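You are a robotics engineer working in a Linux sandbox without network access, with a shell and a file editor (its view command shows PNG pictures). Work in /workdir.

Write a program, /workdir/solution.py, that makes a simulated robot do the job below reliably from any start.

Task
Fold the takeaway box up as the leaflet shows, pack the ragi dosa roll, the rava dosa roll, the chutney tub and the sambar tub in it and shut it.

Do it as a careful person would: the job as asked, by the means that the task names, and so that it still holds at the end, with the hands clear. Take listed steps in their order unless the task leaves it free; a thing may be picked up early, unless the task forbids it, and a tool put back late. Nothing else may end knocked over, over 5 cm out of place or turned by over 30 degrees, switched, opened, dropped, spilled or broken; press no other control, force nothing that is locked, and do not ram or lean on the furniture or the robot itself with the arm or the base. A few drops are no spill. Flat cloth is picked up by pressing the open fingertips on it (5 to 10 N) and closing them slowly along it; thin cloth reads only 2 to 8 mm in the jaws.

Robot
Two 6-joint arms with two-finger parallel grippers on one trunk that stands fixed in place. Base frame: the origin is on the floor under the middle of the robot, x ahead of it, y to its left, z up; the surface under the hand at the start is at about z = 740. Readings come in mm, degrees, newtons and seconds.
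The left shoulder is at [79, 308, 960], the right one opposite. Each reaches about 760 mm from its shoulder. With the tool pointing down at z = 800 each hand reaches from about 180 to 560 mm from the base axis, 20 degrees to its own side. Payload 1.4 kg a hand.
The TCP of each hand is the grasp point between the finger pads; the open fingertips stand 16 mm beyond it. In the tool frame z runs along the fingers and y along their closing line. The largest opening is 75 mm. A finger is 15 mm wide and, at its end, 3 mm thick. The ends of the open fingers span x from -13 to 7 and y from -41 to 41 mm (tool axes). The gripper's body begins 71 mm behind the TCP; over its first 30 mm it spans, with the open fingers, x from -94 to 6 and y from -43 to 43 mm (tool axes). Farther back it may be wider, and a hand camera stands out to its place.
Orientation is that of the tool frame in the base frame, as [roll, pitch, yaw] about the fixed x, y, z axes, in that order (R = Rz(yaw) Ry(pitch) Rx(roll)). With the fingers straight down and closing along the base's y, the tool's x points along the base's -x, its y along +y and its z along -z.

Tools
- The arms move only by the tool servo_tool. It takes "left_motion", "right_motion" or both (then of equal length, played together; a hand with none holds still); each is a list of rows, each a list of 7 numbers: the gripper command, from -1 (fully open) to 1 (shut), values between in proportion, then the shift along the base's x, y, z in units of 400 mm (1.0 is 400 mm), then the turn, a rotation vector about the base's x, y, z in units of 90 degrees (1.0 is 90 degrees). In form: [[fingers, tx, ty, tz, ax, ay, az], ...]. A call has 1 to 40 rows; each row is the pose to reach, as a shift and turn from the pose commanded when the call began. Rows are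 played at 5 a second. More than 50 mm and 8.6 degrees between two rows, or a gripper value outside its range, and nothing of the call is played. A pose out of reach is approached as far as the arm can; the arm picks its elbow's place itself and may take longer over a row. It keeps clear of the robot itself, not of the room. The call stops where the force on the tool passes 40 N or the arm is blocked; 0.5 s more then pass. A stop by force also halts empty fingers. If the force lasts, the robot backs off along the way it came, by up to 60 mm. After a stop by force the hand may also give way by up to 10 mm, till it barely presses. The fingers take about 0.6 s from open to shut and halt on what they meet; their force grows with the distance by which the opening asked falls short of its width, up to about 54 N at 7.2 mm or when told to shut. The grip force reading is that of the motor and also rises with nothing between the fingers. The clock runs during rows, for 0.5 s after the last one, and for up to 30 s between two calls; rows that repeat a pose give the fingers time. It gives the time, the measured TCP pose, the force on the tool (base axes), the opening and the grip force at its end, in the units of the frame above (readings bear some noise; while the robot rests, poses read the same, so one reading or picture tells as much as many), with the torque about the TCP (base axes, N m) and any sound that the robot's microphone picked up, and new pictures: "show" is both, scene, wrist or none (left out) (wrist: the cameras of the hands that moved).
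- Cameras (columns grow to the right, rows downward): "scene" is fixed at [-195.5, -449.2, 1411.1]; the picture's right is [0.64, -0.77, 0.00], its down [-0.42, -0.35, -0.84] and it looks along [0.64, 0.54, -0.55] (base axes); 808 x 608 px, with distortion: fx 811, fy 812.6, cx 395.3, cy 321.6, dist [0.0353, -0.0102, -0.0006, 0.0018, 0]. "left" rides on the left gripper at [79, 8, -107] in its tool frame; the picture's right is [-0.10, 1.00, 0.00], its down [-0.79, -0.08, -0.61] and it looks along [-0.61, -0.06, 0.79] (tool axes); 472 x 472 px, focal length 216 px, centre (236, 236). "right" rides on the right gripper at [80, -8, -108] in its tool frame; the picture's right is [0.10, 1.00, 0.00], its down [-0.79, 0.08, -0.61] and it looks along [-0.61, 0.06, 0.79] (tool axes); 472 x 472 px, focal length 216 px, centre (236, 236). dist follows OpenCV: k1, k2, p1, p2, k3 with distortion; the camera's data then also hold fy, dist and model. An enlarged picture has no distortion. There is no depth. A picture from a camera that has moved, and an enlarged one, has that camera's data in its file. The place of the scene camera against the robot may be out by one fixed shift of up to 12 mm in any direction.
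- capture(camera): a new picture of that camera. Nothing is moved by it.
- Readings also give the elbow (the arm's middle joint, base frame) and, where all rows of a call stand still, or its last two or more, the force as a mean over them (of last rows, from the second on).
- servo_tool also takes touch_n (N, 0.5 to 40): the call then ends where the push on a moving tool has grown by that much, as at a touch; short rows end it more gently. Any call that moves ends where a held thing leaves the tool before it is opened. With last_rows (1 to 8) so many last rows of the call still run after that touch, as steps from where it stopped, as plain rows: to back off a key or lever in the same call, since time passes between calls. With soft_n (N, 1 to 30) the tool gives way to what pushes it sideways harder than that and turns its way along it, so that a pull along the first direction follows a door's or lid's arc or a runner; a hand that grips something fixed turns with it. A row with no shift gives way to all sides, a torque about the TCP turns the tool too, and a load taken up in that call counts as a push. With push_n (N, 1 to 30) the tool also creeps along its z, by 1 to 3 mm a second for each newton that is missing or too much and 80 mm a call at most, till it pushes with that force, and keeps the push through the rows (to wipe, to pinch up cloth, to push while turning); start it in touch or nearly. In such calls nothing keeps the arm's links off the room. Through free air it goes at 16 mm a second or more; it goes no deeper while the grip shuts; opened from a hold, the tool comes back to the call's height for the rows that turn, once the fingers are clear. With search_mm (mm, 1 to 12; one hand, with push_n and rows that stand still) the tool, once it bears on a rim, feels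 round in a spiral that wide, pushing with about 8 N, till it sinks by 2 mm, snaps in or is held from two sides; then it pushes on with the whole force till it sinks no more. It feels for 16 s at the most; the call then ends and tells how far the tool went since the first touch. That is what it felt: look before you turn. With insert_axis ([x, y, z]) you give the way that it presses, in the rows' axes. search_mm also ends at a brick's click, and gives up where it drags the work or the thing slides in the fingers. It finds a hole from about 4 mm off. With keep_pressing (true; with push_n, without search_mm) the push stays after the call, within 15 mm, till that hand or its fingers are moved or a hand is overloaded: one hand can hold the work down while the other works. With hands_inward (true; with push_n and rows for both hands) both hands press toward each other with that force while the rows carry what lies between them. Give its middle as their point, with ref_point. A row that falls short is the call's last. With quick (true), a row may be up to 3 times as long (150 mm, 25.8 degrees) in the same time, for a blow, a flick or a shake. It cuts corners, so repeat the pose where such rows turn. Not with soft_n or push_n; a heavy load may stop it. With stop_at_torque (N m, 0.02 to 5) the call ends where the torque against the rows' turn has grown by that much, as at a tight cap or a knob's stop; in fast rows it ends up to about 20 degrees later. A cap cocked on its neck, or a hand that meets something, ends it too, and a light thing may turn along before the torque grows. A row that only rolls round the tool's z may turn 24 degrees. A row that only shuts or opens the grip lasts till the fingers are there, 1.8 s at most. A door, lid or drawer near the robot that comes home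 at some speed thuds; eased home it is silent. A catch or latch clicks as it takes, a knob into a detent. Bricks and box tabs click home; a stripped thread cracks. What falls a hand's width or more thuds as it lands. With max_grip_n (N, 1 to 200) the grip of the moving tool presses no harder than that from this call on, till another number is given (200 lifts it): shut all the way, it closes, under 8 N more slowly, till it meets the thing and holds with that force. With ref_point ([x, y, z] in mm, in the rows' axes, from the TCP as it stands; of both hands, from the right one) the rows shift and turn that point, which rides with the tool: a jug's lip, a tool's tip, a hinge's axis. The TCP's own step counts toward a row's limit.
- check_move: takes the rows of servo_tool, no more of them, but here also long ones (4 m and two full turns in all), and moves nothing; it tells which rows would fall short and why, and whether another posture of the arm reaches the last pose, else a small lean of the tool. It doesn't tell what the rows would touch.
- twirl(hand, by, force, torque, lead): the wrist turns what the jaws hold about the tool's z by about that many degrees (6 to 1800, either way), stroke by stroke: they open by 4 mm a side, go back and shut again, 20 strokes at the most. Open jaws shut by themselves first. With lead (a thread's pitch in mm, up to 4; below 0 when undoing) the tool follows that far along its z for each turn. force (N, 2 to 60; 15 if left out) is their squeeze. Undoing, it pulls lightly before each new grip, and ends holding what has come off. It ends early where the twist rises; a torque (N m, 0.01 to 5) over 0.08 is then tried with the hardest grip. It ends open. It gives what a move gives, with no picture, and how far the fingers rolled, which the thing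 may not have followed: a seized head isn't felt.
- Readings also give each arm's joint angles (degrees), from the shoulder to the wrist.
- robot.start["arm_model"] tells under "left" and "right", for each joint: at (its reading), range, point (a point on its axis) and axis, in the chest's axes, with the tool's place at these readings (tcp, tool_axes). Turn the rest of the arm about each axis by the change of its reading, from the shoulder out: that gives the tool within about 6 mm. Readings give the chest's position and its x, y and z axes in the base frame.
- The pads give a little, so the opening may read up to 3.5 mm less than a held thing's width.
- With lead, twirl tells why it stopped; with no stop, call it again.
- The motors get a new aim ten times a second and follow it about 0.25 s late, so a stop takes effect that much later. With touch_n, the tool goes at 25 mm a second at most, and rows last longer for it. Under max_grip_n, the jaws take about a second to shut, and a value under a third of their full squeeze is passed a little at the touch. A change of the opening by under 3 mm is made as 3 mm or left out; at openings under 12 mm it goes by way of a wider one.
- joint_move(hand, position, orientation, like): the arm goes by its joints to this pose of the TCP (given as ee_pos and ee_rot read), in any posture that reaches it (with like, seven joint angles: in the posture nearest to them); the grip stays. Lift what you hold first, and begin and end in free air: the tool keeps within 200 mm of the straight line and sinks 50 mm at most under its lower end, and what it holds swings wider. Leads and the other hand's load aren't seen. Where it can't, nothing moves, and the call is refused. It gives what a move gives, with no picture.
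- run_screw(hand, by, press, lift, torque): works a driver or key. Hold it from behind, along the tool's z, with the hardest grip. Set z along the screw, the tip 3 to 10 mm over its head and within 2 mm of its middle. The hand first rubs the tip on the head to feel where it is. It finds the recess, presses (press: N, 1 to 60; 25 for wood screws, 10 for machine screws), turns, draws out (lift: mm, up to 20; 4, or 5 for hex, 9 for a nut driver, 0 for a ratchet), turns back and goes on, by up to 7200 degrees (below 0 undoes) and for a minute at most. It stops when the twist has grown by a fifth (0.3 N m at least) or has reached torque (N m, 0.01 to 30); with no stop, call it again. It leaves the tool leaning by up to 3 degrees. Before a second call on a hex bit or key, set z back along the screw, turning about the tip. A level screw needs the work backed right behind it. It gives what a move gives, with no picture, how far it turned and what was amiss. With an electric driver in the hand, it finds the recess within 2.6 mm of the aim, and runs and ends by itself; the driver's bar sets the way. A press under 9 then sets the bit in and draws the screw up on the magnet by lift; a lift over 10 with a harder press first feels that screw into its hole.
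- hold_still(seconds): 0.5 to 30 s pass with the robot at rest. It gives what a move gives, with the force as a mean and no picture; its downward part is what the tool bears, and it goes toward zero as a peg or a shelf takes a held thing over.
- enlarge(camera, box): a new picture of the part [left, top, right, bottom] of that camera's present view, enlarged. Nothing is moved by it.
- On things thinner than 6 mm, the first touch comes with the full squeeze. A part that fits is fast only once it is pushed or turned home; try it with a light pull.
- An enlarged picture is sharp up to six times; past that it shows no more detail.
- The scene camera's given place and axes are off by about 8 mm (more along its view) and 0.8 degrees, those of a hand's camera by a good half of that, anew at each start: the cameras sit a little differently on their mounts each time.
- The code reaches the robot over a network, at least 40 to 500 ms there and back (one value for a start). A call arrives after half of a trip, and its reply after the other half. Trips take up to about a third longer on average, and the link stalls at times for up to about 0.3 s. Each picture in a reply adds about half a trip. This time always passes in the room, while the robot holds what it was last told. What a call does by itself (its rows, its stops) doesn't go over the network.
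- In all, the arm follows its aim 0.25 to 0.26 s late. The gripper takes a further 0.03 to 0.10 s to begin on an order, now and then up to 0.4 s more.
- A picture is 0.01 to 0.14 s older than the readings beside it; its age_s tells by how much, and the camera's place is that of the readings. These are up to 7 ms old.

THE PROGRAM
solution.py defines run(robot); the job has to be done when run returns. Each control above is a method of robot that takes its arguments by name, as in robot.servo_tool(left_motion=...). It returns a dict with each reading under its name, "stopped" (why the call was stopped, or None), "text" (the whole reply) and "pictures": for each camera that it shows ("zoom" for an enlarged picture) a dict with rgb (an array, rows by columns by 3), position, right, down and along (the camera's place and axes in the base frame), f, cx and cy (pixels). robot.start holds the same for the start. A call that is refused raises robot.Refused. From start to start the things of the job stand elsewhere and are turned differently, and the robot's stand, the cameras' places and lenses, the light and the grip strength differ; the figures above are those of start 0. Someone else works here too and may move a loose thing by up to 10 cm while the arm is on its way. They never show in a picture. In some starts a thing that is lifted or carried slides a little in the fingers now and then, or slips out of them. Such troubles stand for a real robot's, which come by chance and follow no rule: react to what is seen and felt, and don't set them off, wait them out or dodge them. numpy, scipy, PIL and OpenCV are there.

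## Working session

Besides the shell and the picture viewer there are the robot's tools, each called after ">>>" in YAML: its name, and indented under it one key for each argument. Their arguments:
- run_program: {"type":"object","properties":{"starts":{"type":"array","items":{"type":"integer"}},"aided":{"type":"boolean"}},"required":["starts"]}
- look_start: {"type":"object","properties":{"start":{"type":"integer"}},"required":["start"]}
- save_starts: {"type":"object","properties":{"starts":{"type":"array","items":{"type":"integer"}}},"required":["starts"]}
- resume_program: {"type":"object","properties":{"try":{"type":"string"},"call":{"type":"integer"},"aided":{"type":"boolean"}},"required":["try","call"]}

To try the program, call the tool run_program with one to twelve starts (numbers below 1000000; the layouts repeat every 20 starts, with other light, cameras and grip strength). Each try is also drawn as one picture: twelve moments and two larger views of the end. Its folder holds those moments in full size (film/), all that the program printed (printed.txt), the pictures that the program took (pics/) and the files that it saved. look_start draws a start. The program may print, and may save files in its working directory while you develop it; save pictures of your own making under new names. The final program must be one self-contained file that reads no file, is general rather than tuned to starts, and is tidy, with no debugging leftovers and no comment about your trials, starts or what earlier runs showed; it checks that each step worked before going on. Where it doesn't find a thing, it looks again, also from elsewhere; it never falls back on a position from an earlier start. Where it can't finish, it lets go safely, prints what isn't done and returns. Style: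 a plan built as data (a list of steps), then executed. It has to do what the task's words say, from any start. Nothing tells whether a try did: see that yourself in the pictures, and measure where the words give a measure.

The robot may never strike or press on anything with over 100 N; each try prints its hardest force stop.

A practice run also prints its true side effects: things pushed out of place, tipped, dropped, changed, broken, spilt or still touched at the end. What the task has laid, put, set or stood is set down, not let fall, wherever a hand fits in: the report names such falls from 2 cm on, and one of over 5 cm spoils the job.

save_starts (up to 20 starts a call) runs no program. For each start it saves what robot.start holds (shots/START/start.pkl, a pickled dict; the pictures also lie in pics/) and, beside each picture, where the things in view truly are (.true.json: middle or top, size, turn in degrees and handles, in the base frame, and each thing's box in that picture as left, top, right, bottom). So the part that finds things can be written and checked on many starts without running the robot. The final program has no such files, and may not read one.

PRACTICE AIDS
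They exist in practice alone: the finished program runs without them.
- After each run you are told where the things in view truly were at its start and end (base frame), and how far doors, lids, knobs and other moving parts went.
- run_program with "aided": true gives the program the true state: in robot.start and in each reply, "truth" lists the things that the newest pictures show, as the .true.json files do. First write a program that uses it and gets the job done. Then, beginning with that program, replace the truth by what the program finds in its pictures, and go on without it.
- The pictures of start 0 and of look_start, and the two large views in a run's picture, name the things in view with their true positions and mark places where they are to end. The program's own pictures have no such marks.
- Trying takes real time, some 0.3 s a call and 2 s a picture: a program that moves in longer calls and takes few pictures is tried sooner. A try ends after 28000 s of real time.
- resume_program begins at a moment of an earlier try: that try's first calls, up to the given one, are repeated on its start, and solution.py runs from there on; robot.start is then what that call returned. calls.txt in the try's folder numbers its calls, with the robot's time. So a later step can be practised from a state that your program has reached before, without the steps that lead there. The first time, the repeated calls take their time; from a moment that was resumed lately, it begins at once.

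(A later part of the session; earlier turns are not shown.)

```bash
cd /workdir; ls; wc -l s/*.py; cat mk.sh; ls runs | tail -20
```

```text
__pycache__
exp.py
log.pkl
mk.sh
old
ops.py
pics
runs
s
s_bak1
s_bak2
s_bak3
s_bak4
s_bak5
s_bak6
s_bak7
s_bak8
s_bak9
shots
solution.py
src
start0
tmp
   192 s/a_kin.py
   103 s/b_box.py
   141 s/c_arms.py
   410 s/d_eyes.py
   410 s/e_cell.py
   828 s/f_ops.py
   121 s/g_plan.py
    82 s/z_dev.py
  2287 total
#!/bin/sh
# mk.sh: development build; mk.sh final: the program without its development aids
cd /workdir
if [ "$1" = final ]; then
  cat s/a_kin.py s/b_box.py s/c_arms.py s/d_eyes.py s/e_cell.py s/f_ops.py s/g_plan.py | grep -vE '^\s*(note|note_box|note_state|trace)\(' > solution.py
else
  cat s/a_kin.py s/b_box.py s/c_arms.py s/d_eyes.py s/e_cell.py s/f_ops.py s/g_plan.py exp.py s/z_dev.py > solution.py
fi
python3 -m py_compile solution.py
084_start82
084_start83
084_start87
084_start88
084_start89
084_start90
084_start93
084_start96
085_start100
085_start101
085_start104
085_start105
085_start106
085_start107
085_start110
085_start112
085_start114
085_start115
085_start117
085_start118
```

```bash
cd /workdir; cat s/e_cell.py
```

```text
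# ------------------------------------------------------------ the workplace

GOOD = 14.0  # margin with which a planned move counts as safe
STAND = 165.0  # the robot's stand reaches out this far over the table
UNSEEN = 530.0  # the hands go no farther out before the table has been seen
SWEEPS = (0, 60, -50)  # how far to the side the hands look the table over, time after time
SURE = 0.6  # how well a picture has to bear the box out


def fan(leans, azimuths=range(0, 360, 30), cameras=range(0, 360, 30)):
    """Tool axes that point down, or lean from that, in every direction."""
    ways = [(0, 0)] * (0 in leans) + [(lean, a) for lean in leans if lean for a in azimuths]
    lean, azimuth, camera = np.array([(*way, c) for way in ways for c in cameras], float).T
    return aim(mix(-UP, heading(azimuth), lean), heading(camera)), lean


class Cell:
    """The robot, and what it knows of the table before it."""

    def __init__(self, robot):
        self.robot, self.arms = robot, Arms(robot)
        self.box, self.level, self.table_edge = None, TABLE, 0.0
        self.things, self.packed = {}, {}  # those on the table, and the (u, v, turn) of those in the box
        self.fixtures = np.array(list(itertools.product([UNSEEN], range(-700, 701, 20), TABLE + np.arange(0, 360, 20))))
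        self.mirrored = False  # whether the blank lay with its front wall to the right
        self.cameras = {}  # each hand's tint and mount
        self.retries = 0  # how often the present piece of work has been tried in vain
        self.last_had = None  # where to look first for a thing that is neither among those on the table nor in the box

    def contents(self, box=None):
        box = box or self.box
        return {name: Thing(name, *box.at(u, v)[:2], box.yaw + yaw, TABLE + CARD) for name, (u, v, yaw) in self.packed.items()}

    def loads(self):
        return {**self.things, **self.contents()}

    def forget(self, name, place):
        self.things.pop(name, None), self.packed.pop(name, None)
        self.last_had = np.r_[place[:2], TABLE]

    def clutter(self, *without):
        """Points on all that is neither the box nor in it."""
        return np.vstack([self.fixtures] + [thing.points for name, thing in self.things.items() if name not in without])

    def tree(self, box=None, without=()):
        box_points = [] if box is None else [box.points(without)]
        return cKDTree(np.vstack([self.clutter()] + box_points))

    def travel(self, hand, tip, R, width):
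        self.arms.travel(hand, tip, R, width, self.tree(self.box), self.level)

    def park(self, *hands):
        for hand in hands or HANDS:
            if norm(self.arms.sent(hand)[0] - PARKED[hand][0]) > 5:
                self.travel(hand, *PARKED[hand], self.arms.jaws[hand])

    def vantage(self, hand, points, wanted, distances=(300, 360, 420), camera=180):
        """Bring a hand's camera to where it sees these points along a wanted direction; False if it can't."""
        R = np.tile(fan((0, 10, 20, 30, 40, 50), range(0, 360, 20))[0], (len(distances), 1, 1))
        distance = np.repeat(distances, len(R) // len(distances))
        sight = mix(R[..., 2], -R[..., 0], 11)
        eyes = (points.min(axis=0) + points.max(axis=0)) / 2 - times(distance, sight)
        tips = eyes - R @ CAMERA
        balls, margin = body(hand, tips, R, OPEN)
        tree = cKDTree(np.vstack([self.tree(self.box).data, points]))
        room = np.minimum(arm_gap(balls, self.arms.balls(OTHER[hand])), clearance(balls, tree) - 15)
        margin = np.minimum(np.minimum(margin, room), tips[:, 2] - self.level - 60)
        x, y, z = np.moveaxis((points[::len(points) // 80 + 1] - eyes[:, None]) @ R, -1, 0)
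        shown = ((x < 0.14 * z) & (x > -0.55 * z) & (np.abs(y) < 0.8 * z - 0.6 * x)).mean(axis=1)
        score = 80 * shown - 40 * norm(sight - wanted) + 4 * R[..., 0] @ heading(camera) - 0.08 * distance
        best = np.argmax(score + 10 * np.minimum(margin, 15))
        if margin[best] > 5:
            self.arms.travel(hand, tips[best], R[best], OPEN, tree, self.level)
        return margin[best] > 5

    def picture(self, hand):
        picture = self.robot.capture(camera=hand)["pictures"][hand]
        return picture, hand, self.arms.joints(hand), self.arms.balls(OTHER[hand])

    def look(self, hand):
        return View(*self.picture(hand), *self.cameras[hand])

    def sweep(self, offset):
        """Pictures of the whole table."""
        pictures = []
        for hand, s in zip(HANDS, (1, -1)):
            self.park(OTHER[hand])
            for x, y in ((560, 430 + offset), (290, 430 + offset), (290, 110 + offset), (560, 110 + offset)):
                row = np.linspace([x, s * y - 300, TABLE], [x, s * y + 300, TABLE], 21)
                if self.vantage(hand, row, unit(row[10] - [230, s * (0.8 * y + 30), 1120]), (340 + 0.2 * x,)):
                    pictures.append(self.picture(hand))
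        self.park()
        return pictures

    def explore(self, offset):
        """Find the blank, the things and the leaflet, and learn from the blank how cameras and joints are off."""
        self.box, pictures, views = None, self.sweep(offset), []
        for hand in HANDS:
            tint = tint_of([picture for picture, by, _, _ in pictures if by == hand])
            own = [picture for picture in pictures if picture[1] == hand]
            mounts = np.array([View(*picture, tint, np.zeros(3)).mount_error() for picture in own])
            self.cameras[hand] = tint, np.ma.median(np.ma.masked_invalid(mounts), axis=0).filled(0)
            views += [View(*picture, *self.cameras[hand]) for picture in own]
        card = [(from_above(views, lambda view: view.card - 0.5, TABLE), stencil(420, blank_shape))]
        guess, found = match(card, range(0, 360, 5))[0], []
        for place in (guess, match(card, guess[2] + np.arange(150, 211, 5))[0]):
            box = calibrate(Box(*place, TABLE), views)
            found.append((likeness(box, views), box))
        self.box = calibrate(max(found, key=lambda pair: pair[0])[1], views)
        self.take_stock(views)
        for hand, s in zip(HANDS, (1, -1)):
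            for azimuth, camera in ((-90, 90), (-20, 270)):
                if self.vantage(hand, self.box.points(), mix(-UP, heading(s * azimuth), 35), (280, 320), s * camera):
                    views.append(self.look(hand))
            self.park(hand)
        self.box = calibrate(self.box, views)
        if min(fits(self.box, view) for view in views) < SURE:
            raise Trouble("the pictures do not agree on where the blank lies")
        self.take_stock(views)

    def take_stock(self, views):
        missing = [name for name in LOOKS if not self.spot(name, views, 0.43)]
        known = np.vstack([self.box.points()] + [thing.points for thing in self.things.values()])
        self.table_edge, self.fixtures = read_table(views, known)
        if missing:
            raise Trouble(f"the {missing[0]} is not to be seen")

    def spot(self, name, views, least=0.5):
        """Note where the pictures show a thing, on the table or in the box; False if they don't."""
        known = self.loads()
        place, score = spot(name, views, [known[other].foot[:2] for other in known if other != name and "platter" not in (name, other)])
        note("spot", name[:4], place, round(float(score), 2), quiet=True)
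        if score < least:
            return False
        box, platter = self.box, self.things.get("platter")
        u, v, _ = (np.r_[place[:2], TABLE] - box.origin) @ np.column_stack([box.U, box.V, UP])
        self.things.pop(name, None), self.packed.pop(name, None)
        if abs(u) < SIDE_U and abs(v) < END_V and box.angles["inner wall"] > 60:
            self.packed[name] = u, v, place[2] - box.yaw
        else:
            on_platter = name != "platter" and platter and norm(place[:2] - platter.foot[:2]) < 70
            self.things[name] = Thing(name, *place, TABLE + (4 if on_platter else 0))
        return True

    def seek(self, name):
        """Look for a thing from above: where it was last had, then all over the table."""
        points = self.last_had + 110 * heading(np.arange(0, 360, 30))
        for hand in sorted(HANDS, key=lambda hand: norm(self.last_had - SHOULDER[hand])):
            found = self.vantage(hand, points, -UP, (290, 340)) and self.spot(name, [self.look(hand)])
            self.park(hand)
            if found:
                return
        for offset in SWEEPS:
            if self.spot(name, [View(*picture, *self.cameras[picture[1]]) for picture in self.sweep(offset)], 0.43):
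                return
        raise Trouble(f"the {name} is not to be seen")

    def survey(self, loose=(), former=None, thorough=False):
        """Look the box over from both sides, and from farther off if it is not as expected or things went wrong.

        former: the box before the last piece of work, which may have come to nothing.
        """
        guesses, views = [self.box] + ([former.moved(*self.box.place)] if former else []), []
        for distances, lean in (((300, 360, 420), 30), ((440,), 12), ((400,), 45)):
            for hand in HANDS:
                toward = unit((self.box.origin - SHOULDER[hand]) * [0.4, 1, 0])
                if self.vantage(hand, np.vstack([box.points() for box in guesses]), mix(-UP, toward, lean), distances):
                    views.append(self.look(hand))
                self.park(hand)
            if thorough and lean == 30:
                continue
            self.box = find_again(guesses, views, loose)
            note_box("survey", self, views)
            support = [fits(self.box, view) for view in views] or [0]
            if min(support) > 0.75:
                break
            locked = min(guesses[0].angles[name] for name in FRONT_CREASES) > 75
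            guesses, loose = guesses + [self.box], [*loose, *(LID_CREASES if locked else ALL_CREASES)]
        if np.mean(support) < SURE + 0.05:
            self.box = guesses[0]
            raise Trouble("the box cannot be made out")
        for name in PLACES:
            if self.box.angles["back wall"] > 25 and self.box.angles["lid"] < 50:
                self.spot(name, views)

    def confirm(self, hand, *loose, held=None, sure=SURE):
        """See from where a hand stands now just how the box lies to it."""
        view = self.look(hand)
        others = [thing.points for thing in self.contents().values() if self.box.angles["lid"] < 50]
        view.hide(np.vstack(others + [view.eye if held is None else held]), 10)
        found = []
        for sprung in [[]] + [[{name: self.box.angles[name] + np.arange(-27, 10, 3)} for name in loose]] * bool(loose):
            view.shift(-view.error)
            box = refine(scan(self.box, [view], sprung), [view], (12, 9, 7, 5, 4, 3), dict.fromkeys(loose, 4.0), drift=10)
            note_box("confirm", self, [view], box)
            found.append((fits(box, view) - 0.08 * len(found), box, view.error[3:]))
            if found[0][0] > 0.75:
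                break
        fit, box, bias = max(found, key=lambda option: option[0])
        if fit < sure or norm(box.origin - self.box.origin) > 30:
            raise Trouble("the box is not where it was")
        self.box, self.arms.bias[hand] = box, bias

    def retreat(self):
        """Let go, take both hands away from whatever they are at, and park them."""
        arms, tree = self.arms, self.tree(self.box)
        for hand in sorted(HANDS, key=lambda hand: -arms.pose(hand)[0][2]):
            tip, R = arms.pose(hand)
            gripping = arms.grip(hand) > 1 and arms.width(hand) > 0.8
            width = min(arms.width(hand) + 26 * gripping, OPEN)
            ways = unit([-R[:, 2], UP - R[:, 2], UP, *(UP + heading(a) for a in range(0, 360, 45))])
            balls, margin = body(hand, tip + times([[25], [50], [75]], ways), R * np.ones((3, len(ways), 1, 1)), width)
            room = np.minimum(clearance(balls, tree), arm_gap(balls, arms.balls(OTHER[hand]))).clip(max=25).mean(axis=0)
            if not gripping and clearance(body(hand, tip, R, width)[0], tree) > 40 and tip[2] > self.level + 60:
                continue
            for way in ways[np.argsort(-room - 3 * np.minimum(margin.min(axis=0), 0) + np.arange(len(ways)).clip(max=3) * 2)][:4]:
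                with contextlib.suppress(Trouble):
                    arms.go(hand, (arms.pose(hand)[0], R, width), step=15, rest=3, max_grip_n=200)
                    arms.go(hand, (tip + 75 * way,), step=15)
                    break
        for hand in HANDS * 2:
            with contextlib.suppress(Trouble):
                self.park(hand)

    def free(self, box, poses):
        """Room round the box at each of these (x, y, yaw), and whether the table bears it there."""
        local = (box.points()[::5] - box.origin) @ np.column_stack([box.U, box.V, UP])
        x, y, yaw = np.asarray(poses, float).T
        tree, room = self.tree(), np.full(len(x), 30.0)
        for u, v, z in local:
            points = np.c_[x + u * cos(yaw) - v * sin(yaw), y + u * sin(yaw) + v * cos(yaw), np.full(len(x), self.level + z)]
            room = np.minimum.reduce([room, tree.query(points, distance_upper_bound=30)[0], points[:, 0] - STAND + 60 * (z < 15)])
        borne = x - SIDE_U * np.abs(cos(yaw)) - END_V * np.abs(sin(yaw)) - self.table_edge + 30
        return np.minimum(room, borne)


def judge(hand, tips, R, widths, forces, tree):
    """Balls that a hand sweeps in a piece of work, as it is and as it is commanded, and its least margin."""
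    balls, margin = body(hand, tips, R, widths)
    aimed, aimed_margin = body(hand, *pushing(hand, tips, R, forces), widths)
    least = min(margin.min(), aimed_margin.min() + 8, clearance(balls, tree).min() * 2)
    return np.concatenate([balls, aimed]), least


class Hold:
    """One hand's shut fingers pressing the box to the table, or standing as a stop for it, while the other works."""
    AXES, LEANS = fan((0, 15, 28, 40))

    def __init__(self, cell, box, hand, spots, work, weight, later=(), push=0 * UP, facing=0 * UP):
        """facing: for a stop, the way from it to the box."""
        self.cell, self.hand, self.weight, self.box, self.aside = cell, hand, weight, box, -10 * facing
        tips = np.repeat(box.at(*np.transpose(spots), CARD * (1 - norm(facing))), len(self.AXES), axis=0)
        R = np.tile(self.AXES, (len(spots), 1, 1))
        tips += times(overhang(R), UP)
        balls = body(hand, tips, R, 0)[0]
        over = np.maximum(balls[..., 2] - cell.level - WALL - CARD, 0)
        girth = np.sqrt(np.maximum(RADII ** 2 - over ** 2, 0))
        back = np.maximum(overhang(R, facing), np.max(((balls - tips[:, None]) @ facing + girth) * (girth > 0), axis=1))
        tips -= times(back, facing)
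        cost = np.tile(self.LEANS, len(spots)) * 0.3 + np.repeat(np.arange(len(spots)), len(self.AXES)) + 0.4 * back * norm(facing)
        balls, margin = body(hand, tips, R, 0)
        self.margin = -100.0
        keep = margin > 0
        if not keep.any():
            return
        tips, R, cost, balls, margin = tips[keep], R[keep], cost[keep], balls[keep], margin[keep]
        aimed_tips, aimed_R = pushing(hand, tips, R, -weight * UP - push)
        aimed, aimed_margin = body(hand, aimed_tips, aimed_R, 0)
        tree = cKDTree(np.vstack([cell.clutter()] + [state.points(without=("base",)) for state in (box, *later)]))
        for lift in (45, 90):
            margin = np.minimum(margin, body(hand, tips + self.aside + UP * lift, R, 0)[1] + 10)
        margin = np.minimum(margin + 10, aimed_margin + 15)
        for sweep in (balls, aimed):
            margin[margin > 0] = np.minimum(margin[margin > 0], arm_gap(sweep[margin > 0], work) + 10)
        for lift in (0, 30, 60, 90):
            margin[margin > 0] = np.minimum(margin[margin > 0], 2 * clearance(balls[margin > 0] + self.aside + UP * lift, tree, True))
        best = np.argmax(np.minimum(margin, 26) - cost - 0.12 * norm(aimed_tips - tips) - 100 * (margin <= 0))
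        self.margin, self.tip, self.R = margin[best], tips[best], R[best]

    def against(self, push):
        """The row that holds the box against the other hand's push."""
        return pushing(self.hand, self.tip, self.R, -self.weight * UP - 0.6 * push * [1, 1, 0])

    def down(self, sure=SURE):
        cell, hand = self.cell, self.hand
        cell.travel(hand, self.tip + self.aside + UP * 90, self.R, 0)
        cell.confirm(hand, sure=sure)
        shift, spin = self.box.change_to(cell.box)
        tip = spin @ self.tip + shift
        cell.arms.go(hand, (tip + self.aside + UP * 40,), (tip + self.aside + UP * 8,), (tip + UP * 8,), step=16)
        cell.arms.go(hand, pushing(hand, tip - UP * 2, self.R, -7 * UP), step=5, rest=1)
        self.tip = cell.arms.pose(hand)[0]
        cell.arms.go(hand, self.against(0 * UP), step=8)

    def off(self):
        self.cell.park(OTHER[self.hand])
        tip = self.cell.arms.pose(self.hand)[0]
        self.cell.arms.go(self.hand, (tip, self.R), (tip + UP * 8,), (tip + self.aside + UP * 10,), (tip + self.aside + UP * 90,), step=16)


class Lane:
    """The upright plane across a crease, in which a hand pushes a panel over: x runs inward, z up."""

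    def __init__(self, cell, hand, crease, inward, camera):
        self.cell, self.hand, self.crease, self.inward = cell, hand, crease, inward
        self.camera, self.hold = camera, None
        self.drag = 0.0  # the push that it takes to lower the hand through free air

    def point(self, x, z):
        return self.crease + times(x, self.inward) + times(z, UP)

    def pose(self, x, z, lean, width, finger=-1):
        """The hand's pose with its outer (-1) or inner (1) finger at a point."""
        R = aim(mix(-UP, self.inward, lean), self.camera * np.cross(self.inward, UP))
        return self.point(x, z) - times(finger * width / 2, mix(self.inward, UP, lean)), R

    def judge(self, rows, tree):
        """Rate rows of (x, z, lean, opening, push inward, push up)."""
        x, z, lean, width, push, lift = np.array(rows, float).T
        return judge(self.hand, *self.pose(x, z, lean, width), width, times(push, self.inward) + times(lift, UP), tree)

    def finger(self, finger=-1):
        tip, R = self.cell.arms.pose(self.hand)
        return tip + finger * R[:, 1] * np.sign(R[:, 1] @ self.inward) * self.cell.arms.width(self.hand) / 2

    def where(self, finger=-1):
        offset = self.finger(finger) - self.crease
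        return np.array([offset @ self.inward, offset[2]])

    def felt(self, finger=-1):
        force = self.cell.arms.force(self.hand, self.finger(finger))
        return np.array([force @ self.inward, force[2] + self.drag])

    def stroke(self, rows, finger=-1, step=9, rest=0, **options):
        """Go through rows of (x, z, lean, opening, push inward, push up) in one go."""
        forces = [self.inward * row[4] + UP * (row[5] - self.drag) for row in rows]
        paths = {self.hand: [(*pushing(self.hand, *self.pose(*row[:4], finger), force, self.point(*row[:2])), row[3])
                             for row, force in zip(rows, forces)]}
        if self.hold:
            paths[self.hold.hand] = [self.hold.against(force) for force in forces]
        self.cell.arms.move(paths, step, rest, **options)
        trace(self, finger)

    def put(self, x, z, lean, width, force=(0, 0), **options):
        self.stroke([(x, z, lean, width, *force)], **options)

    def track(self, x, z, lean, width, least, most, finger=-1, rest=0):
        """Go to a point, making up for the force met so far, within bounds."""
        self.put(x, z, lean, width, np.clip(self.felt(finger), least, most), finger=finger, rest=rest)

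    def feel_table(self, x, lean, width):
        """Lower the outer finger to the table, and count heights from there."""
        below = overhang(self.pose(x, 0, lean, width)[1]) * (width == 0)
        self.put(x, below + 23, lean, width, step=20)
        readings = []
        for z in below + np.arange(18, -17, -2):
            self.put(x, z, lean, width, rest=1)
            readings.append((self.where()[1] - z, -self.felt()[1]))
            lag, push = readings[-1] - np.median(readings, axis=0)
            if lag > 1.3 and push > 3:
                break
        self.crease = self.crease + UP * (self.where()[1] - below)
        self.drag = np.median(readings, axis=0)[1]


class WallGrip:
    """A hand gripping a standing wall, to shift or tilt the box by it."""

    def __init__(self, cell, box, hands, walls, motion, work=None):
        """motion: the turns and shifts, as (R, t), that the box is to go through."""
        self.cell, self.margin, best = cell, -100.0, -1e9
        turns, shifts = map(np.array, zip(*motion))
        for wall, along in walls:
            _, crease, away, _ = PANELS[wall]
            flat = np.add(crease, np.multiply(away, 28)) + along * np.abs(away[::-1])
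            tip = box.on(wall, flat) if wall != "front wall" else box.at(along, -EAR_V, 27)
            line = box.U * away[1] - box.V * away[0]
            tree = cell.tree(box, without=(wall, "wall top", "inner wall") if wall == "front wall" else (wall,))
            for hand, camera, lean in itertools.product(hands, (1, -1), (0, 15, -15, 30, -30)):
                R = aim(mix(-UP, line, lean), camera * line)
                before, margin = body(hand, tip - np.outer((0, 30, 65), R[:, 2]), R * np.ones((3, 1, 1)), 44)
                balls, on_way = body(hand, turns @ tip + shifts, turns @ R, 10)
                after = body(hand, turns[-1] @ (tip - 60 * R[:, 2]) + shifts[-1], turns[-1] @ R, 30)[1]
                margin = min(margin.min(), on_way.min(), after)
                if margin < 0:
                    continue
                others = body(OTHER[hand], *PARKED[OTHER[hand]], OPEN)[0] if work is None else work
                margin = min(margin + 5, arm_gap(balls, others).min() + 10, 2 * clearance(before, tree).min() + 10)
                score = min(margin, 30) - 0.25 * abs(lean) - 0.02 * abs(along)
                if score > best:
                    best, self.margin, self.hand, self.tip, self.R, self.box = score, margin, hand, tip, R, box
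                    self.thickness = 9 if wall == "front wall" else CARD

    def take(self):
        cell, hand = self.cell, self.hand
        cell.travel(hand, self.tip - 65 * self.R[:, 2], self.R, 44)
        cell.confirm(hand)
        shift, spin = self.box.change_to(cell.box)
        self.tip, self.R = spin @ self.tip + shift, spin @ self.R
        cell.arms.go(hand, (self.tip - 50 * self.R[:, 2], self.R), (self.tip,), step=25)
        cell.arms.go(hand, (None, None, 0), rest=3)
        if not 0.8 < cell.arms.width(hand) < self.thickness + 4:
            raise Trouble("the wall is not in the jaws")

    def let_go(self):
        tip, R = self.cell.arms.sent(self.hand)
        self.cell.arms.go(self.hand, (tip, R, 32), rest=2)
        self.cell.arms.go(self.hand, (tip - 65 * R[:, 2],), step=25)
```

```bash
cd /workdir; sed -n 1,420p s/f_ops.py
```

```text
# ----------------------------------------------------------- moving the box

def glide(box, goal, lags=(1, 1, 1)):
    """Poses (x, y, yaw) from where the box stands to a goal; what has a greater lag changes later on the way."""
    change = np.array([*(goal[:2] - box.origin[:2]), wrap(goal[2] - box.yaw)])
    count = int(max(norm(change[:2]) / 18, abs(change[2]) / 5) * max(lags) ** 0.5) + 2
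    return box.place + np.linspace(0, 1, count)[:, None] ** lags * change


def way_round(cell, box, goal, least, straight):
    """The lags of a glide that leaves the box so much room, or None."""
    for lags in [(1, 1, 1)] + [(4, 1, 4), (1, 1, 4), (4, 1, 1), (4, 4, 1), (1, 4, 1), (1, 4, 4)] * (not straight):
        if cell.free(box, glide(box, goal, lags)).min() >= least:
            return lags
    return None


class Carry:
    """Slide the box over the table by one of its standing walls."""

    def __init__(self, cell, box, goal, lags):
        self.cell, self.goal, self.lags = cell, goal, lags
        walls = [(f"{side} side", v) for side in SIDES.values() for v in (0, -35, 35) if box.angles[f"{side} side"] > 65]
        if box.angles["inner wall"] > 80:
            walls += [("front wall", u) for u in (0, -35, 35)]
        motion = [box.change_to(box.moved(*pose))[::-1] for pose in glide(box, goal, lags)]
        self.grip = WallGrip(cell, box, HANDS, walls, motion)
        self.margin = self.grip.margin

    def run(self):
        cell, grip = self.cell, self.grip
        grip.take()
        changes = [cell.box.change_to(cell.box.moved(*pose)) for pose in glide(cell.box, self.goal, self.lags)]
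        cell.arms.go(grip.hand, *((spin @ grip.tip + shift + UP, spin @ grip.R) for shift, spin in changes), rest=1)
        cell.box = cell.box.moved(*self.goal)
        grip.let_go()


class Drag:
    """Slide the flat blank over the table under the fingertips; it cannot be turned this way."""
    WEIGHT = 12.0

    def __init__(self, cell, box, goal):
        self.cell, self.goal, self.shift = cell, goal, np.array([*(goal[:2] - box.origin[:2]), 0])
        self.tip = box.at(0, 60, CARD)
        R, lean = fan((0, 15, 28))
        options = []
        for hand in HANDS:
            margin = np.minimum.reduce([body(hand, self.tip + offset + UP * z, R, 0)[1]
                                        for offset in (0, self.shift) for z in (-10, 90)])
            score = np.minimum(margin, 40) - 0.5 * lean
            options.append((score.max(), margin[np.argmax(score)], hand, R[np.argmax(score)]))
        _, self.margin, self.hand, self.R = max(options, key=lambda option: option[0])

    def run(self):
        cell, arms, hand = self.cell, self.cell.arms, self.hand
        cell.travel(hand, self.tip + UP * 90, self.R, 0)
        cell.confirm(hand)
        arms.go(hand, (self.tip + UP * 8,), step=20)
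        arms.go(hand, pushing(hand, self.tip - UP * 2, self.R, -5 * UP), step=5, rest=1)
        start = arms.pose(hand)[0]
        force = self.WEIGHT * (0.45 * unit(self.shift) - UP)
        shares = np.linspace(0, 1, int(norm(self.shift) / 14) + 2)
        arms.go(hand, pushing(hand, start, self.R, -self.WEIGHT * UP),
                *(pushing(hand, start + self.shift * k, self.R, force) for k in shares), step=15, rest=1)
        end = arms.pose(hand)[0]
        cell.box = cell.box.moved(*(cell.box.origin + end - start)[:2], cell.box.yaw)
        arms.go(hand, (end, self.R), (end + UP * 10,), (end + UP * 90,), step=16)


def arrange(cell, plan, wanted):
    """Plan a piece of work, after bringing the box as near to a wanted (x, y, yaw) as suits it."""
    for attempt in range(4):
        box, poses, cost = cell.box, cell.box.place[None], [0]
        flat = max(box.angles["left side"], box.angles["right side"]) < 65
        least = min(15, cell.free(box, poses)[0] - 2)
        if wanted is not None:
            x, y, yaw = (wanted[0], -wanted[1], 180 - wanted[2]) if cell.mirrored else wanted
            yaws = [box.yaw] if flat else yaw + np.arange(-50, 51, 10)
            others = np.array(list(itertools.product(x + np.arange(-80, 121, 20), y + np.arange(-240, 241, 20), yaws)))
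            poses = np.vstack([poses, others[cell.free(box, others) > max(least, 8)]])
            cost = np.hypot(norm((poses[:, :2] - [x, y]) * [1.5, 1]), 3 * wrap(poses[:, 2] - yaw))
            cost[0] -= 60 + 100 * attempt
        best = (0, None, None, None)
        for rank, index in enumerate(np.argsort(cost)[:500]):
            if rank > 160 and best[0] > 5:
                break
            work, part = plan(box.moved(*poses[index]))
            margin, shift = work.margin + (4 if index == 0 else 0), None
            if index and margin > best[0]:
                lags = way_round(cell, box, poses[index], min(least, 6), flat)
                if lags is None:
                    continue
                shift = Drag(cell, box, poses[index]) if flat else Carry(cell, box, poses[index], lags)
                margin = min(margin, shift.margin + 6)
            if margin > best[0]:
                best = (margin, work, part, shift)
            if margin >= GOOD:
                break
        margin, work, part, shift = best
        note("arrange", part, box.place, float(margin), shift and shift.goal, quiet=True)
        if work is None:
            break
        if shift:
            shift.run()
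            cell.park()
        if not (shift and flat):
            return work, part
        cell.survey()
    raise Trouble("there is no place for the box where the hands can do this")


# ----------------------------------------------------------------- folding

class SideFold:
    """Pry a side wall off the table by its edge and press it right over, so that it springs back upright."""
    KEY_ROWS = [(-62, 90, 8, OPEN, 0, 0), (-62, 0, 8, OPEN, 0, 0), (-52, 0, 8, OPEN, 13, 0), (-30, 35, 8, OPEN, 9, 0),
                (0, 45, 8, 40, 6, 0), (46, 15, 8, 25, 4, -20)]

    def __init__(self, cell, box, name):
        self.cell, self.name, self.margin = cell, name, -100.0
        s = self.s = signs(name)[0]
        self.ears = [f"{SIDES[s]} {end} ear" for end in ENDS.values()]
        self.loose = [{name: range(0, 111, 4)}] + [{ear: range(-80, 31, 5)} for ear in self.ears]
        tree, options = cell.tree(), []
        for hand, v, camera in itertools.product(HANDS, (0, -25, 25, -50, 50), (1, -1)):
            lane = Lane(cell, hand, box.at(s * SIDE_U, v), -s * box.U, camera)
            work, margin = lane.judge(self.KEY_ROWS, tree)
            on_table = lane.point(-75, 0)[0] - cell.table_edge
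            options.append((min(margin, on_table + 10), v, lane, work))
        for margin, v, lane, work in sorted(options, key=lambda option: -min(option[0], 40))[:6]:
            if margin <= max(self.margin, 0):
                continue
            holder = OTHER[lane.hand]
            toward = np.sign((SHOULDER[holder] - box.origin) @ box.V)
            spots = [(s * u, v + toward * dv) for u, dv in ((0, 30), (0, 42), (-12, 42), (0, 54)) if abs(v + toward * dv) < 85]
            hold = Hold(cell, box, holder, spots, work, 20, push=lane.inward * 8)
            if min(margin, hold.margin) > self.margin:
                self.margin, self.lane, self.hold, self.v = min(margin, hold.margin), lane, hold, v
            if self.margin > 28:
                break

    def press_edge(self, angle, push):
        """Bring the pad against the wall's edge; tells where that edge is."""
        lane = self.lane
        height, down = max(WALL * sin(angle) - 9, 0), -3 * (angle < 10)
        lane.stroke([(-WALL * cos(angle) - 12, height + z, 8, OPEN, 0, down) for z in (3, 0)], step=14, rest=1)
        lane.put(-WALL * cos(angle), height, 8, OPEN, (3, down))
        for share in (0.55, 1):
            x = lane.where()[0]
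            deeper = 1.2 * (angle < 10 and x > -WALL - 7)  # the pad is to bite at the very bottom of the edge
            lane.put(x, height - deeper, 8, OPEN, (push * share, down), step=14)
            if lane.where()[0] > 16 - WALL * cos(angle):
                self.back_off()
                raise Trouble("the finger rode over the wall's edge")
        return lane.where()[0]

    def back_off(self):
        x, z = self.lane.where()
        self.lane.stroke([(x, z + 3, 8, OPEN, 0, 0), (-67, max(z + 3, 20), 8, OPEN, 0, 0)], step=20)

    def pry(self):
        """A brisk lift by friction, after which the edge stays clear of the table."""
        push = (13, 16, 11)[self.cell.retries % 3]
        x = self.press_edge(0, push)
        rows = [(x + WALL * (1 - cos(a)), WALL * sin(a), 8, OPEN, push, lift) for a, lift in ((5, 3), (13, 3), (22, 2), (30, 1))]
        self.lane.stroke(rows + rows[-1:] + [(x, 27, 8, OPEN, 0, 0), (-66, 22, 8, OPEN, 0, 0)], step=22)

    def lift(self, start):
        """Carry the edge up by friction till the wall is steep enough to be pushed."""
        lane = self.lane
        x = self.press_edge(start, 12)
        for before, angle in itertools.pairwise([start] + [a for a in (25, 42) if a > start]):
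            lane.put(lane.where()[0] + WALL * (cos(before) - cos(angle)), WALL * sin(angle) - 8, 8, OPEN, (12, 0))
            if lane.where()[0] > x + WALL * (cos(start) - cos(angle)) + 28:
                self.back_off()
                raise Trouble("the finger slipped off the wall's edge")

    def run(self):
        cell, lane = self.cell, self.lane
        self.hold.down()
        cell.travel(lane.hand, *lane.pose(-62, 90, 8, OPEN), OPEN)
        cell.confirm(lane.hand)
        lane.crease, lane.inward, lane.hold = cell.box.at(self.s * SIDE_U, self.v), -self.s * cell.box.U, self.hold
        lane.feel_table(-64, 8, OPEN)
        angle = cell.box.angles[self.name]
        if angle < 7:
            self.pry()
            angle = 9
        if angle < 42:
            self.lift(angle)
        for a in (55, 75, 95, 112, 126):
            lane.track(-44 * cos(a) - 1.5, 44 * sin(a), 8, OPEN if a < 80 else 40, (0, -4), (9, 2))
        for x, z in ((36, 33), (43, 26), (46, 19), (46, 14), (46, 14)):
            lane.track(x, z, 8, 25, (2, -20), (4, 0))
        for a in (150, 125, 105, 88):
            lane.put(-45 * cos(a) - 3, 45 * sin(a) + 2, 8, 25)
        lane.put(-12, 46, 8, 45)
        lane.put(-12, 90, 8, 45, step=25)
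        cell.box = cell.box.folded({self.name: 90, **dict.fromkeys(self.ears, -40)})
        self.hold.off()


class GripFold:
    """Grip a panel, turn it far over its crease, bring it back to square and let go."""

    def __init__(self, cell, box, name, goal, grips, schedules, spots, weight):
        """grips: (point, tool axes) on the flat panel; schedules: first and last angles of the other creases."""
        self.cell, self.name, self.margin = cell, name, -100.0
        self.loose = [{other: box.angles[other] + np.arange(-24, 25, 4) for other in schedules[0]},
                      {name: range(-60 if name.endswith("ear") else -24, 121, 4)}]
        start, clutter, options = box.angles[name], cell.tree(), []
        for schedule, ahead in itertools.product(schedules, (0, 14)):
            angles = np.r_[np.arange(start + ahead, goal - 4, 8), goal]
            states = [{other: first + (last - first) * k for other, (first, last) in schedule.items()} | {name: angle}
                      for angle, k in zip(angles, np.linspace(0, 1, len(angles)))]
            frames = self.frames(box, states)
            for hand, grip in itertools.product(HANDS, grips):
                tips, R = self.poses(frames, grip)
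                balls, margin = body(hand, tips, R, CARD)
                before, ready = body(hand, tips[0] - np.outer((0, 50), R[0, :, 2]), R[[0, 0]], 48)
                margin = np.minimum.accumulate(np.minimum(margin + 8, 2 * clearance(balls, clutter)))
                count = np.sum(margin > GOOD) - 1
                if ready.min() > 4 and count > 2 and angles[count - 1] > min(start + 60, goal - 13):
                    least = min(margin[count], ready.min() + 10)
                    score = angles[count - 1] + min(least, 30) - 0.3 * ahead
                    options.append((score, least, hand, grip, states[:count], np.concatenate([balls[:count + 1:2], before])))
        for _, margin, hand, grip, states, work in sorted(options, key=lambda option: -option[0])[:5]:
            hold = Hold(cell, box, OTHER[hand], spots, work, weight, [box.folded(states[1]), box.folded(states[-1])])
            if min(margin, hold.margin) > self.margin:
                self.margin, self.hand, self.grip, self.states, self.hold = min(margin, hold.margin), hand, grip, states, hold
            if self.margin >= GOOD:
                break

    def frames(self, box, states):
        """The panel as it stands now, turned as in the first state; then the panel in each state."""
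        frames = [box.folded(state).frame(self.name) for state in states]
        return [(*box.frame(self.name), frames[0][1])] + [(shift, axes, axes) for shift, axes in frames]

    @staticmethod
    def poses(frames, grip):
        shifts, axes, facing = map(np.array, zip(*frames))
        return shifts + axes[..., :2] @ grip[0], facing @ grip[1]

    def way(self, states):
        return list(zip(*self.poses(self.frames(self.cell.box, states), self.grip)))

    def run(self):
        cell, arms, hand, name = self.cell, self.cell.arms, self.hand, self.name
        self.hold.down()
        tip, R = self.way(self.states)[0]
        cell.travel(hand, tip - 50 * R[:, 2], R, 48)
        cell.confirm(hand, *self.states[0])
        over, first, *way = self.way(self.states)
        arms.go(hand, over, (None, None, 16), first, step=18, rest=1)
        arms.go(hand, (None, None, 0), rest=3)
        if not 0.8 < arms.width(hand) < 7:
            raise Trouble(f"the {name} is not in the jaws")
        note(name, hand, self.states[0], self.states[-1], self.margin, true_angles(), quiet=True)
        arms.go(hand, *way, step=15, rest=8)
        note("  top", arms.width(hand), true_angles(), quiet=True)
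        settled = max(0.62 * (self.states[-1][name] - 12), self.states[0][name])
        back = [state for state in self.states[::-1] if state[name] > settled + 3]
        back.append({**(back or self.states)[-1], name: settled})
        way = self.way(back)[1:]
        arms.go(hand, *way, step=15)
        arms.go(hand, (None, None, 30), rest=3)
        tip, R = way[-1]
        arms.go(hand, (tip - 55 * R[:, 2],), step=20)
        cell.box = cell.box.folded({name: settled})
        self.hold.off()


def ear_fold(cell, box, name):
    s, t = signs(name)
    down = np.array([-s, 0.0, 0])
    grips = [(np.array([s * (SIDE_U + 32), t * (EAR_V + 40 + 4 * camera)]), aim(down, np.array([0, t * camera, 0.0])))
             for camera in (1, -1)]
    spots = [(s * u, t * v) for u, v in ((0, -20), (-25, -20), (0, -50), (-30, -50), (-40, 30))]
    return GripFold(cell, box, name, 163, grips, [{f"{SIDES[s]} side": (90, 90)}], spots, 12)


def wing_fold(cell, box, name):
    s = signs(name)[0]
    out, down = np.array([s, 0.0, 0]), np.array([0, -1.0, 0])
    grips = [(np.array([s * (WING_U + 33), 296.0]), aim(mix(down, -out, slant), camera * out))
             for camera, slant in ((1, 20), (1, 30), (-1, 5))]
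    a, b = box.angles["back wall"], box.angles["lid"]
    schedules = [{"back wall": (a + first, a + last), "lid": (b + first / 2, b + last / 2)}
                 for first, last in ((0, 0), (0, 20), (14, 20), (14, 36))]
    spots = [(-s * u, v) for u, v in ((40, -30), (55, -50), (20, -55), (55, 0))]
    return GripFold(cell, box, name, 150, grips, schedules, spots, 16)


def flap_fold(cell, box, name):
    down, across = np.array([0, -1.0, 0]), np.array([1.0, 0, 0])
    grips = [(np.array([camera * u, FLAP_V + 22]), aim(mix(down, across, -0.6 * camera * u), camera * across))
             for camera in (1, -1) for u in (0, 25, 40)]  # off the middle, the fingers' broad side faces away from the wing
    a, b = box.angles["back wall"], box.angles["lid"]
    schedules = [{"back wall": (a + first, a + 7 - last), "lid": (b + first / 2, b - 7 - last / 2)}
                 for first in (0, 20) for last in (4, 10)]
    spots = [(u, v) for u in (-55, 55) for v in (-50, 0, 50)]
    return GripFold(cell, box, name, 124, grips, schedules, spots, 18)


class FrontFold:
    """Raise the front wall, roll the inner wall over the ears and press its tabs home."""
    KEY_ROWS = [(-135, 60, 50, 0, 0, 0), (-135, 8, 50, 0, 0, 0), (-60, 24, 50, 0, 6, 0), (-3, 48, 35, 0, 6, 0),
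                (-30, 45, 35, 52, 4, -6), (0, 22, 0, 30, 8, -8), (0, 11, 0, 30, 8, -15), (3, 54, 0, 0, 0, -22)]
    RAISING = [(-84, 23, 50), (-72, 21, 50), (-60, 16, 50), (-50, 15, 50), (-42, 17, 50), (-36, 28, 47), (-28, 36, 43),
               (-19, 41, 38), (-11, 45, 35), (-7, 48, 35)]
    ROLLING = [(-8, 64, 35, 0), (0, 82, 35, 20), (10, 83, 35, 52), (20, 78, 35, 52), (28, 68, 33, 52), (32, 57, 30, 52),
               (32, 46, 26, 50), (28, 36, 21, 43)]
    loose = [FRONT_CREASES]

    def __init__(self, cell, box, name):
        self.cell, self.margin = cell, -100.0
        tree = cell.tree()
        tipped = turn(box.U, -2.5)
        raised = [(np.eye(3), 0 * UP), (tipped, box.origin - tipped @ box.origin + UP * 38)]
        for hand, u, camera in itertools.product(HANDS, (0, -20, 20), (1, -1)):
            lane = Lane(cell, hand, box.at(u, -END_V), box.V, camera)
            work, margin = lane.judge(self.KEY_ROWS, tree)
            margin = min(margin, 30 - abs(u) / 4)
            if margin <= max(self.margin, 0):
                continue
            hold = Hold(cell, box, OTHER[hand], [(u, v) for v in (20, 35, 50, 65)], work, 18, push=box.V * 6)
            walls = [(f"{side} side", v) for side in SIDES.values() for v in (-30, 10)]
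            grip = WallGrip(cell, box, [OTHER[hand]], walls, raised, work[:3])
            if min(margin, hold.margin, grip.margin) > self.margin:
                self.margin, self.lane, self.u = min(margin, hold.margin, grip.margin), lane, u
                self.hold, self.grip = hold, grip

    def get_under(self):
        """Slip the finger under the front, and tell how far; if that lies flat, the other hand lifts the box for it."""
        cell, lane, grip = self.cell, self.lane, self.grip
        front = np.vstack([cell.box.on(name, PANEL_POINTS[name]) for name in FRONT_CREASES]) - lane.crease
        end = front[np.argmin(front @ lane.inward)]
        entry, flat = min(end @ lane.inward, -104) + 14 + 4 * cell.retries, end[2] < 18
        lane.feel_table(-135, 50, 0)
        lane.put(-135, 7, 50, 0)
        if flat:
            grip.take()
            tipped = turn(cell.box.U, -2.5) @ grip.R
            cell.arms.go(grip.hand, (grip.tip + UP * 38, tipped), step=10, rest=1)
            lane.put(entry, 7, 50, 0, step=15)
            cell.arms.go(grip.hand, (grip.tip + UP * 9, tipped), step=8)
            grip.let_go()
        before = cell.box
        self.hold.down(sure=SURE / 2 if flat else SURE)  # the box may be propped up on the finger
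        shift, spin = before.change_to(cell.box)
        lane.crease, lane.inward = spin @ lane.crease + shift, spin @ lane.inward
        if not flat:
            lane.put(entry, 7, 50, 0, step=15)
        return entry

    def raise_wall(self, entry):
        lane = self.lane
        lane.hold = self.hold
        for x, z, lean in [(entry + 5, 17, 50)] + [row for row in self.RAISING if row[0] > entry + 9]:
            lane.track(x, z, lean, 0, (2, -2), (9, 6))
            if lane.felt()[0] > 12.5:
                lane.put(*lane.where(), lean, 0)
                raise Trouble("the finger jams against the front")
        lane.hold = None

    def run(self):
        cell, lane = self.cell, self.lane
        cell.travel(lane.hand, *lane.pose(-135, 60, 50, 0), 0)
        cell.confirm(lane.hand)
        lane.crease, lane.inward = cell.box.at(self.u, -END_V), cell.box.V
        self.raise_wall(self.get_under())
        for x, z, lean, width in self.ROLLING:
            lane.track(x, z, lean, width, (0, -9), (4, 1), finger=1)
        for z, lean, width in ((22, 14, 36), (22, 4, 31), (17, 0, 30), (13, 0, 30), (13, 0, 30)):
            lane.track(-3, z, lean, width, (5, -22), (7, -4), rest=1)
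        for width in (22, 14, 0, 0):
            lane.put(-2, max(lane.where()[1], 13), 0, width, (4, -3), rest=2)
        if cell.arms.width(lane.hand) > 12:
            raise Trouble("the inner wall does not go down")
        x, z = lane.where() + [cell.arms.width(lane.hand) / 2, 0]
        for sunk, squeeze in enumerate((28, 20, 14, 10)):
            if cell.arms.clicks < 2:
                lane.put(x, z - sunk, 0, 0, (0, -19), rest=2, max_grip_n=squeeze)
        lane.put(x, z, 0, 0)
        lane.put(x - 11, 13, 0, 22, rest=2, max_grip_n=200)
        lane.put(x - 11, 75, 0, 22, step=20)
        lane.put(x, 75, 0, 0, rest=2)
        lane.put(x, 55, 0, 0)
        for push in (5, 12, 18):
            lane.put(x, max(lane.where()[1], 48), 0, 0, (0, -push), rest=2)
        lane.put(x, 62, 0, 0)
        lane.put(x, 100, 0, 0, step=25)
        note("clicks", cell.arms.clicks, quiet=True)
        if cell.arms.clicks >= 2:
            self.loose = ()
        cell.box = cell.box.folded(dict.fromkeys([*FRONT_CREASES, "left front ear", "right front ear"], 90))
        self.hold.off()


class BackFold:
    """Tilt the tray, set a finger under the lid near its hinge and lower the tray; then push the lid on over."""
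    TILT, REACH = 40, 112
    APPROACH = [(-335, 90, 50), (-265, 100, 60), (-190, 115, 68)]
    RAISING = [(40, 36, 72), (32, 42, 70), (22, 48, 68), (11, 54, 66), (0, 60, 62), (0, 72, 58), (0, 84, 55), (0, 95, 52)]
    CLOSING = [(25, 120, 50), (37, 120, 45), (48, 116, 40), (58, 110, 35), (68, 104, 30), (78, 98, 30)]
    loose = [BACK_CREASES]

    def __init__(self, cell, box, name):
        self.cell, self.margin = cell, -100.0
        tree = cell.tree()
        rows = [*self.APPROACH, *(self.raising(*state) for state in self.RAISING), *map(self.closing, self.CLOSING)]
        motion = [self.tilted(box, angle) for angle in (0, self.TILT / 2, self.TILT)]
        for hand, u, camera in itertools.product(HANDS, (0, -25, 25), (1, -1)):
            lane = Lane(cell, hand, box.at(u, END_V), -box.V, camera)
            work, margin = lane.judge([(*row, 0, 3, 0) for row in rows], tree)
            margin = min(margin, 30 - abs(u) / 4)
            if margin <= max(self.margin, 0):
                continue
```

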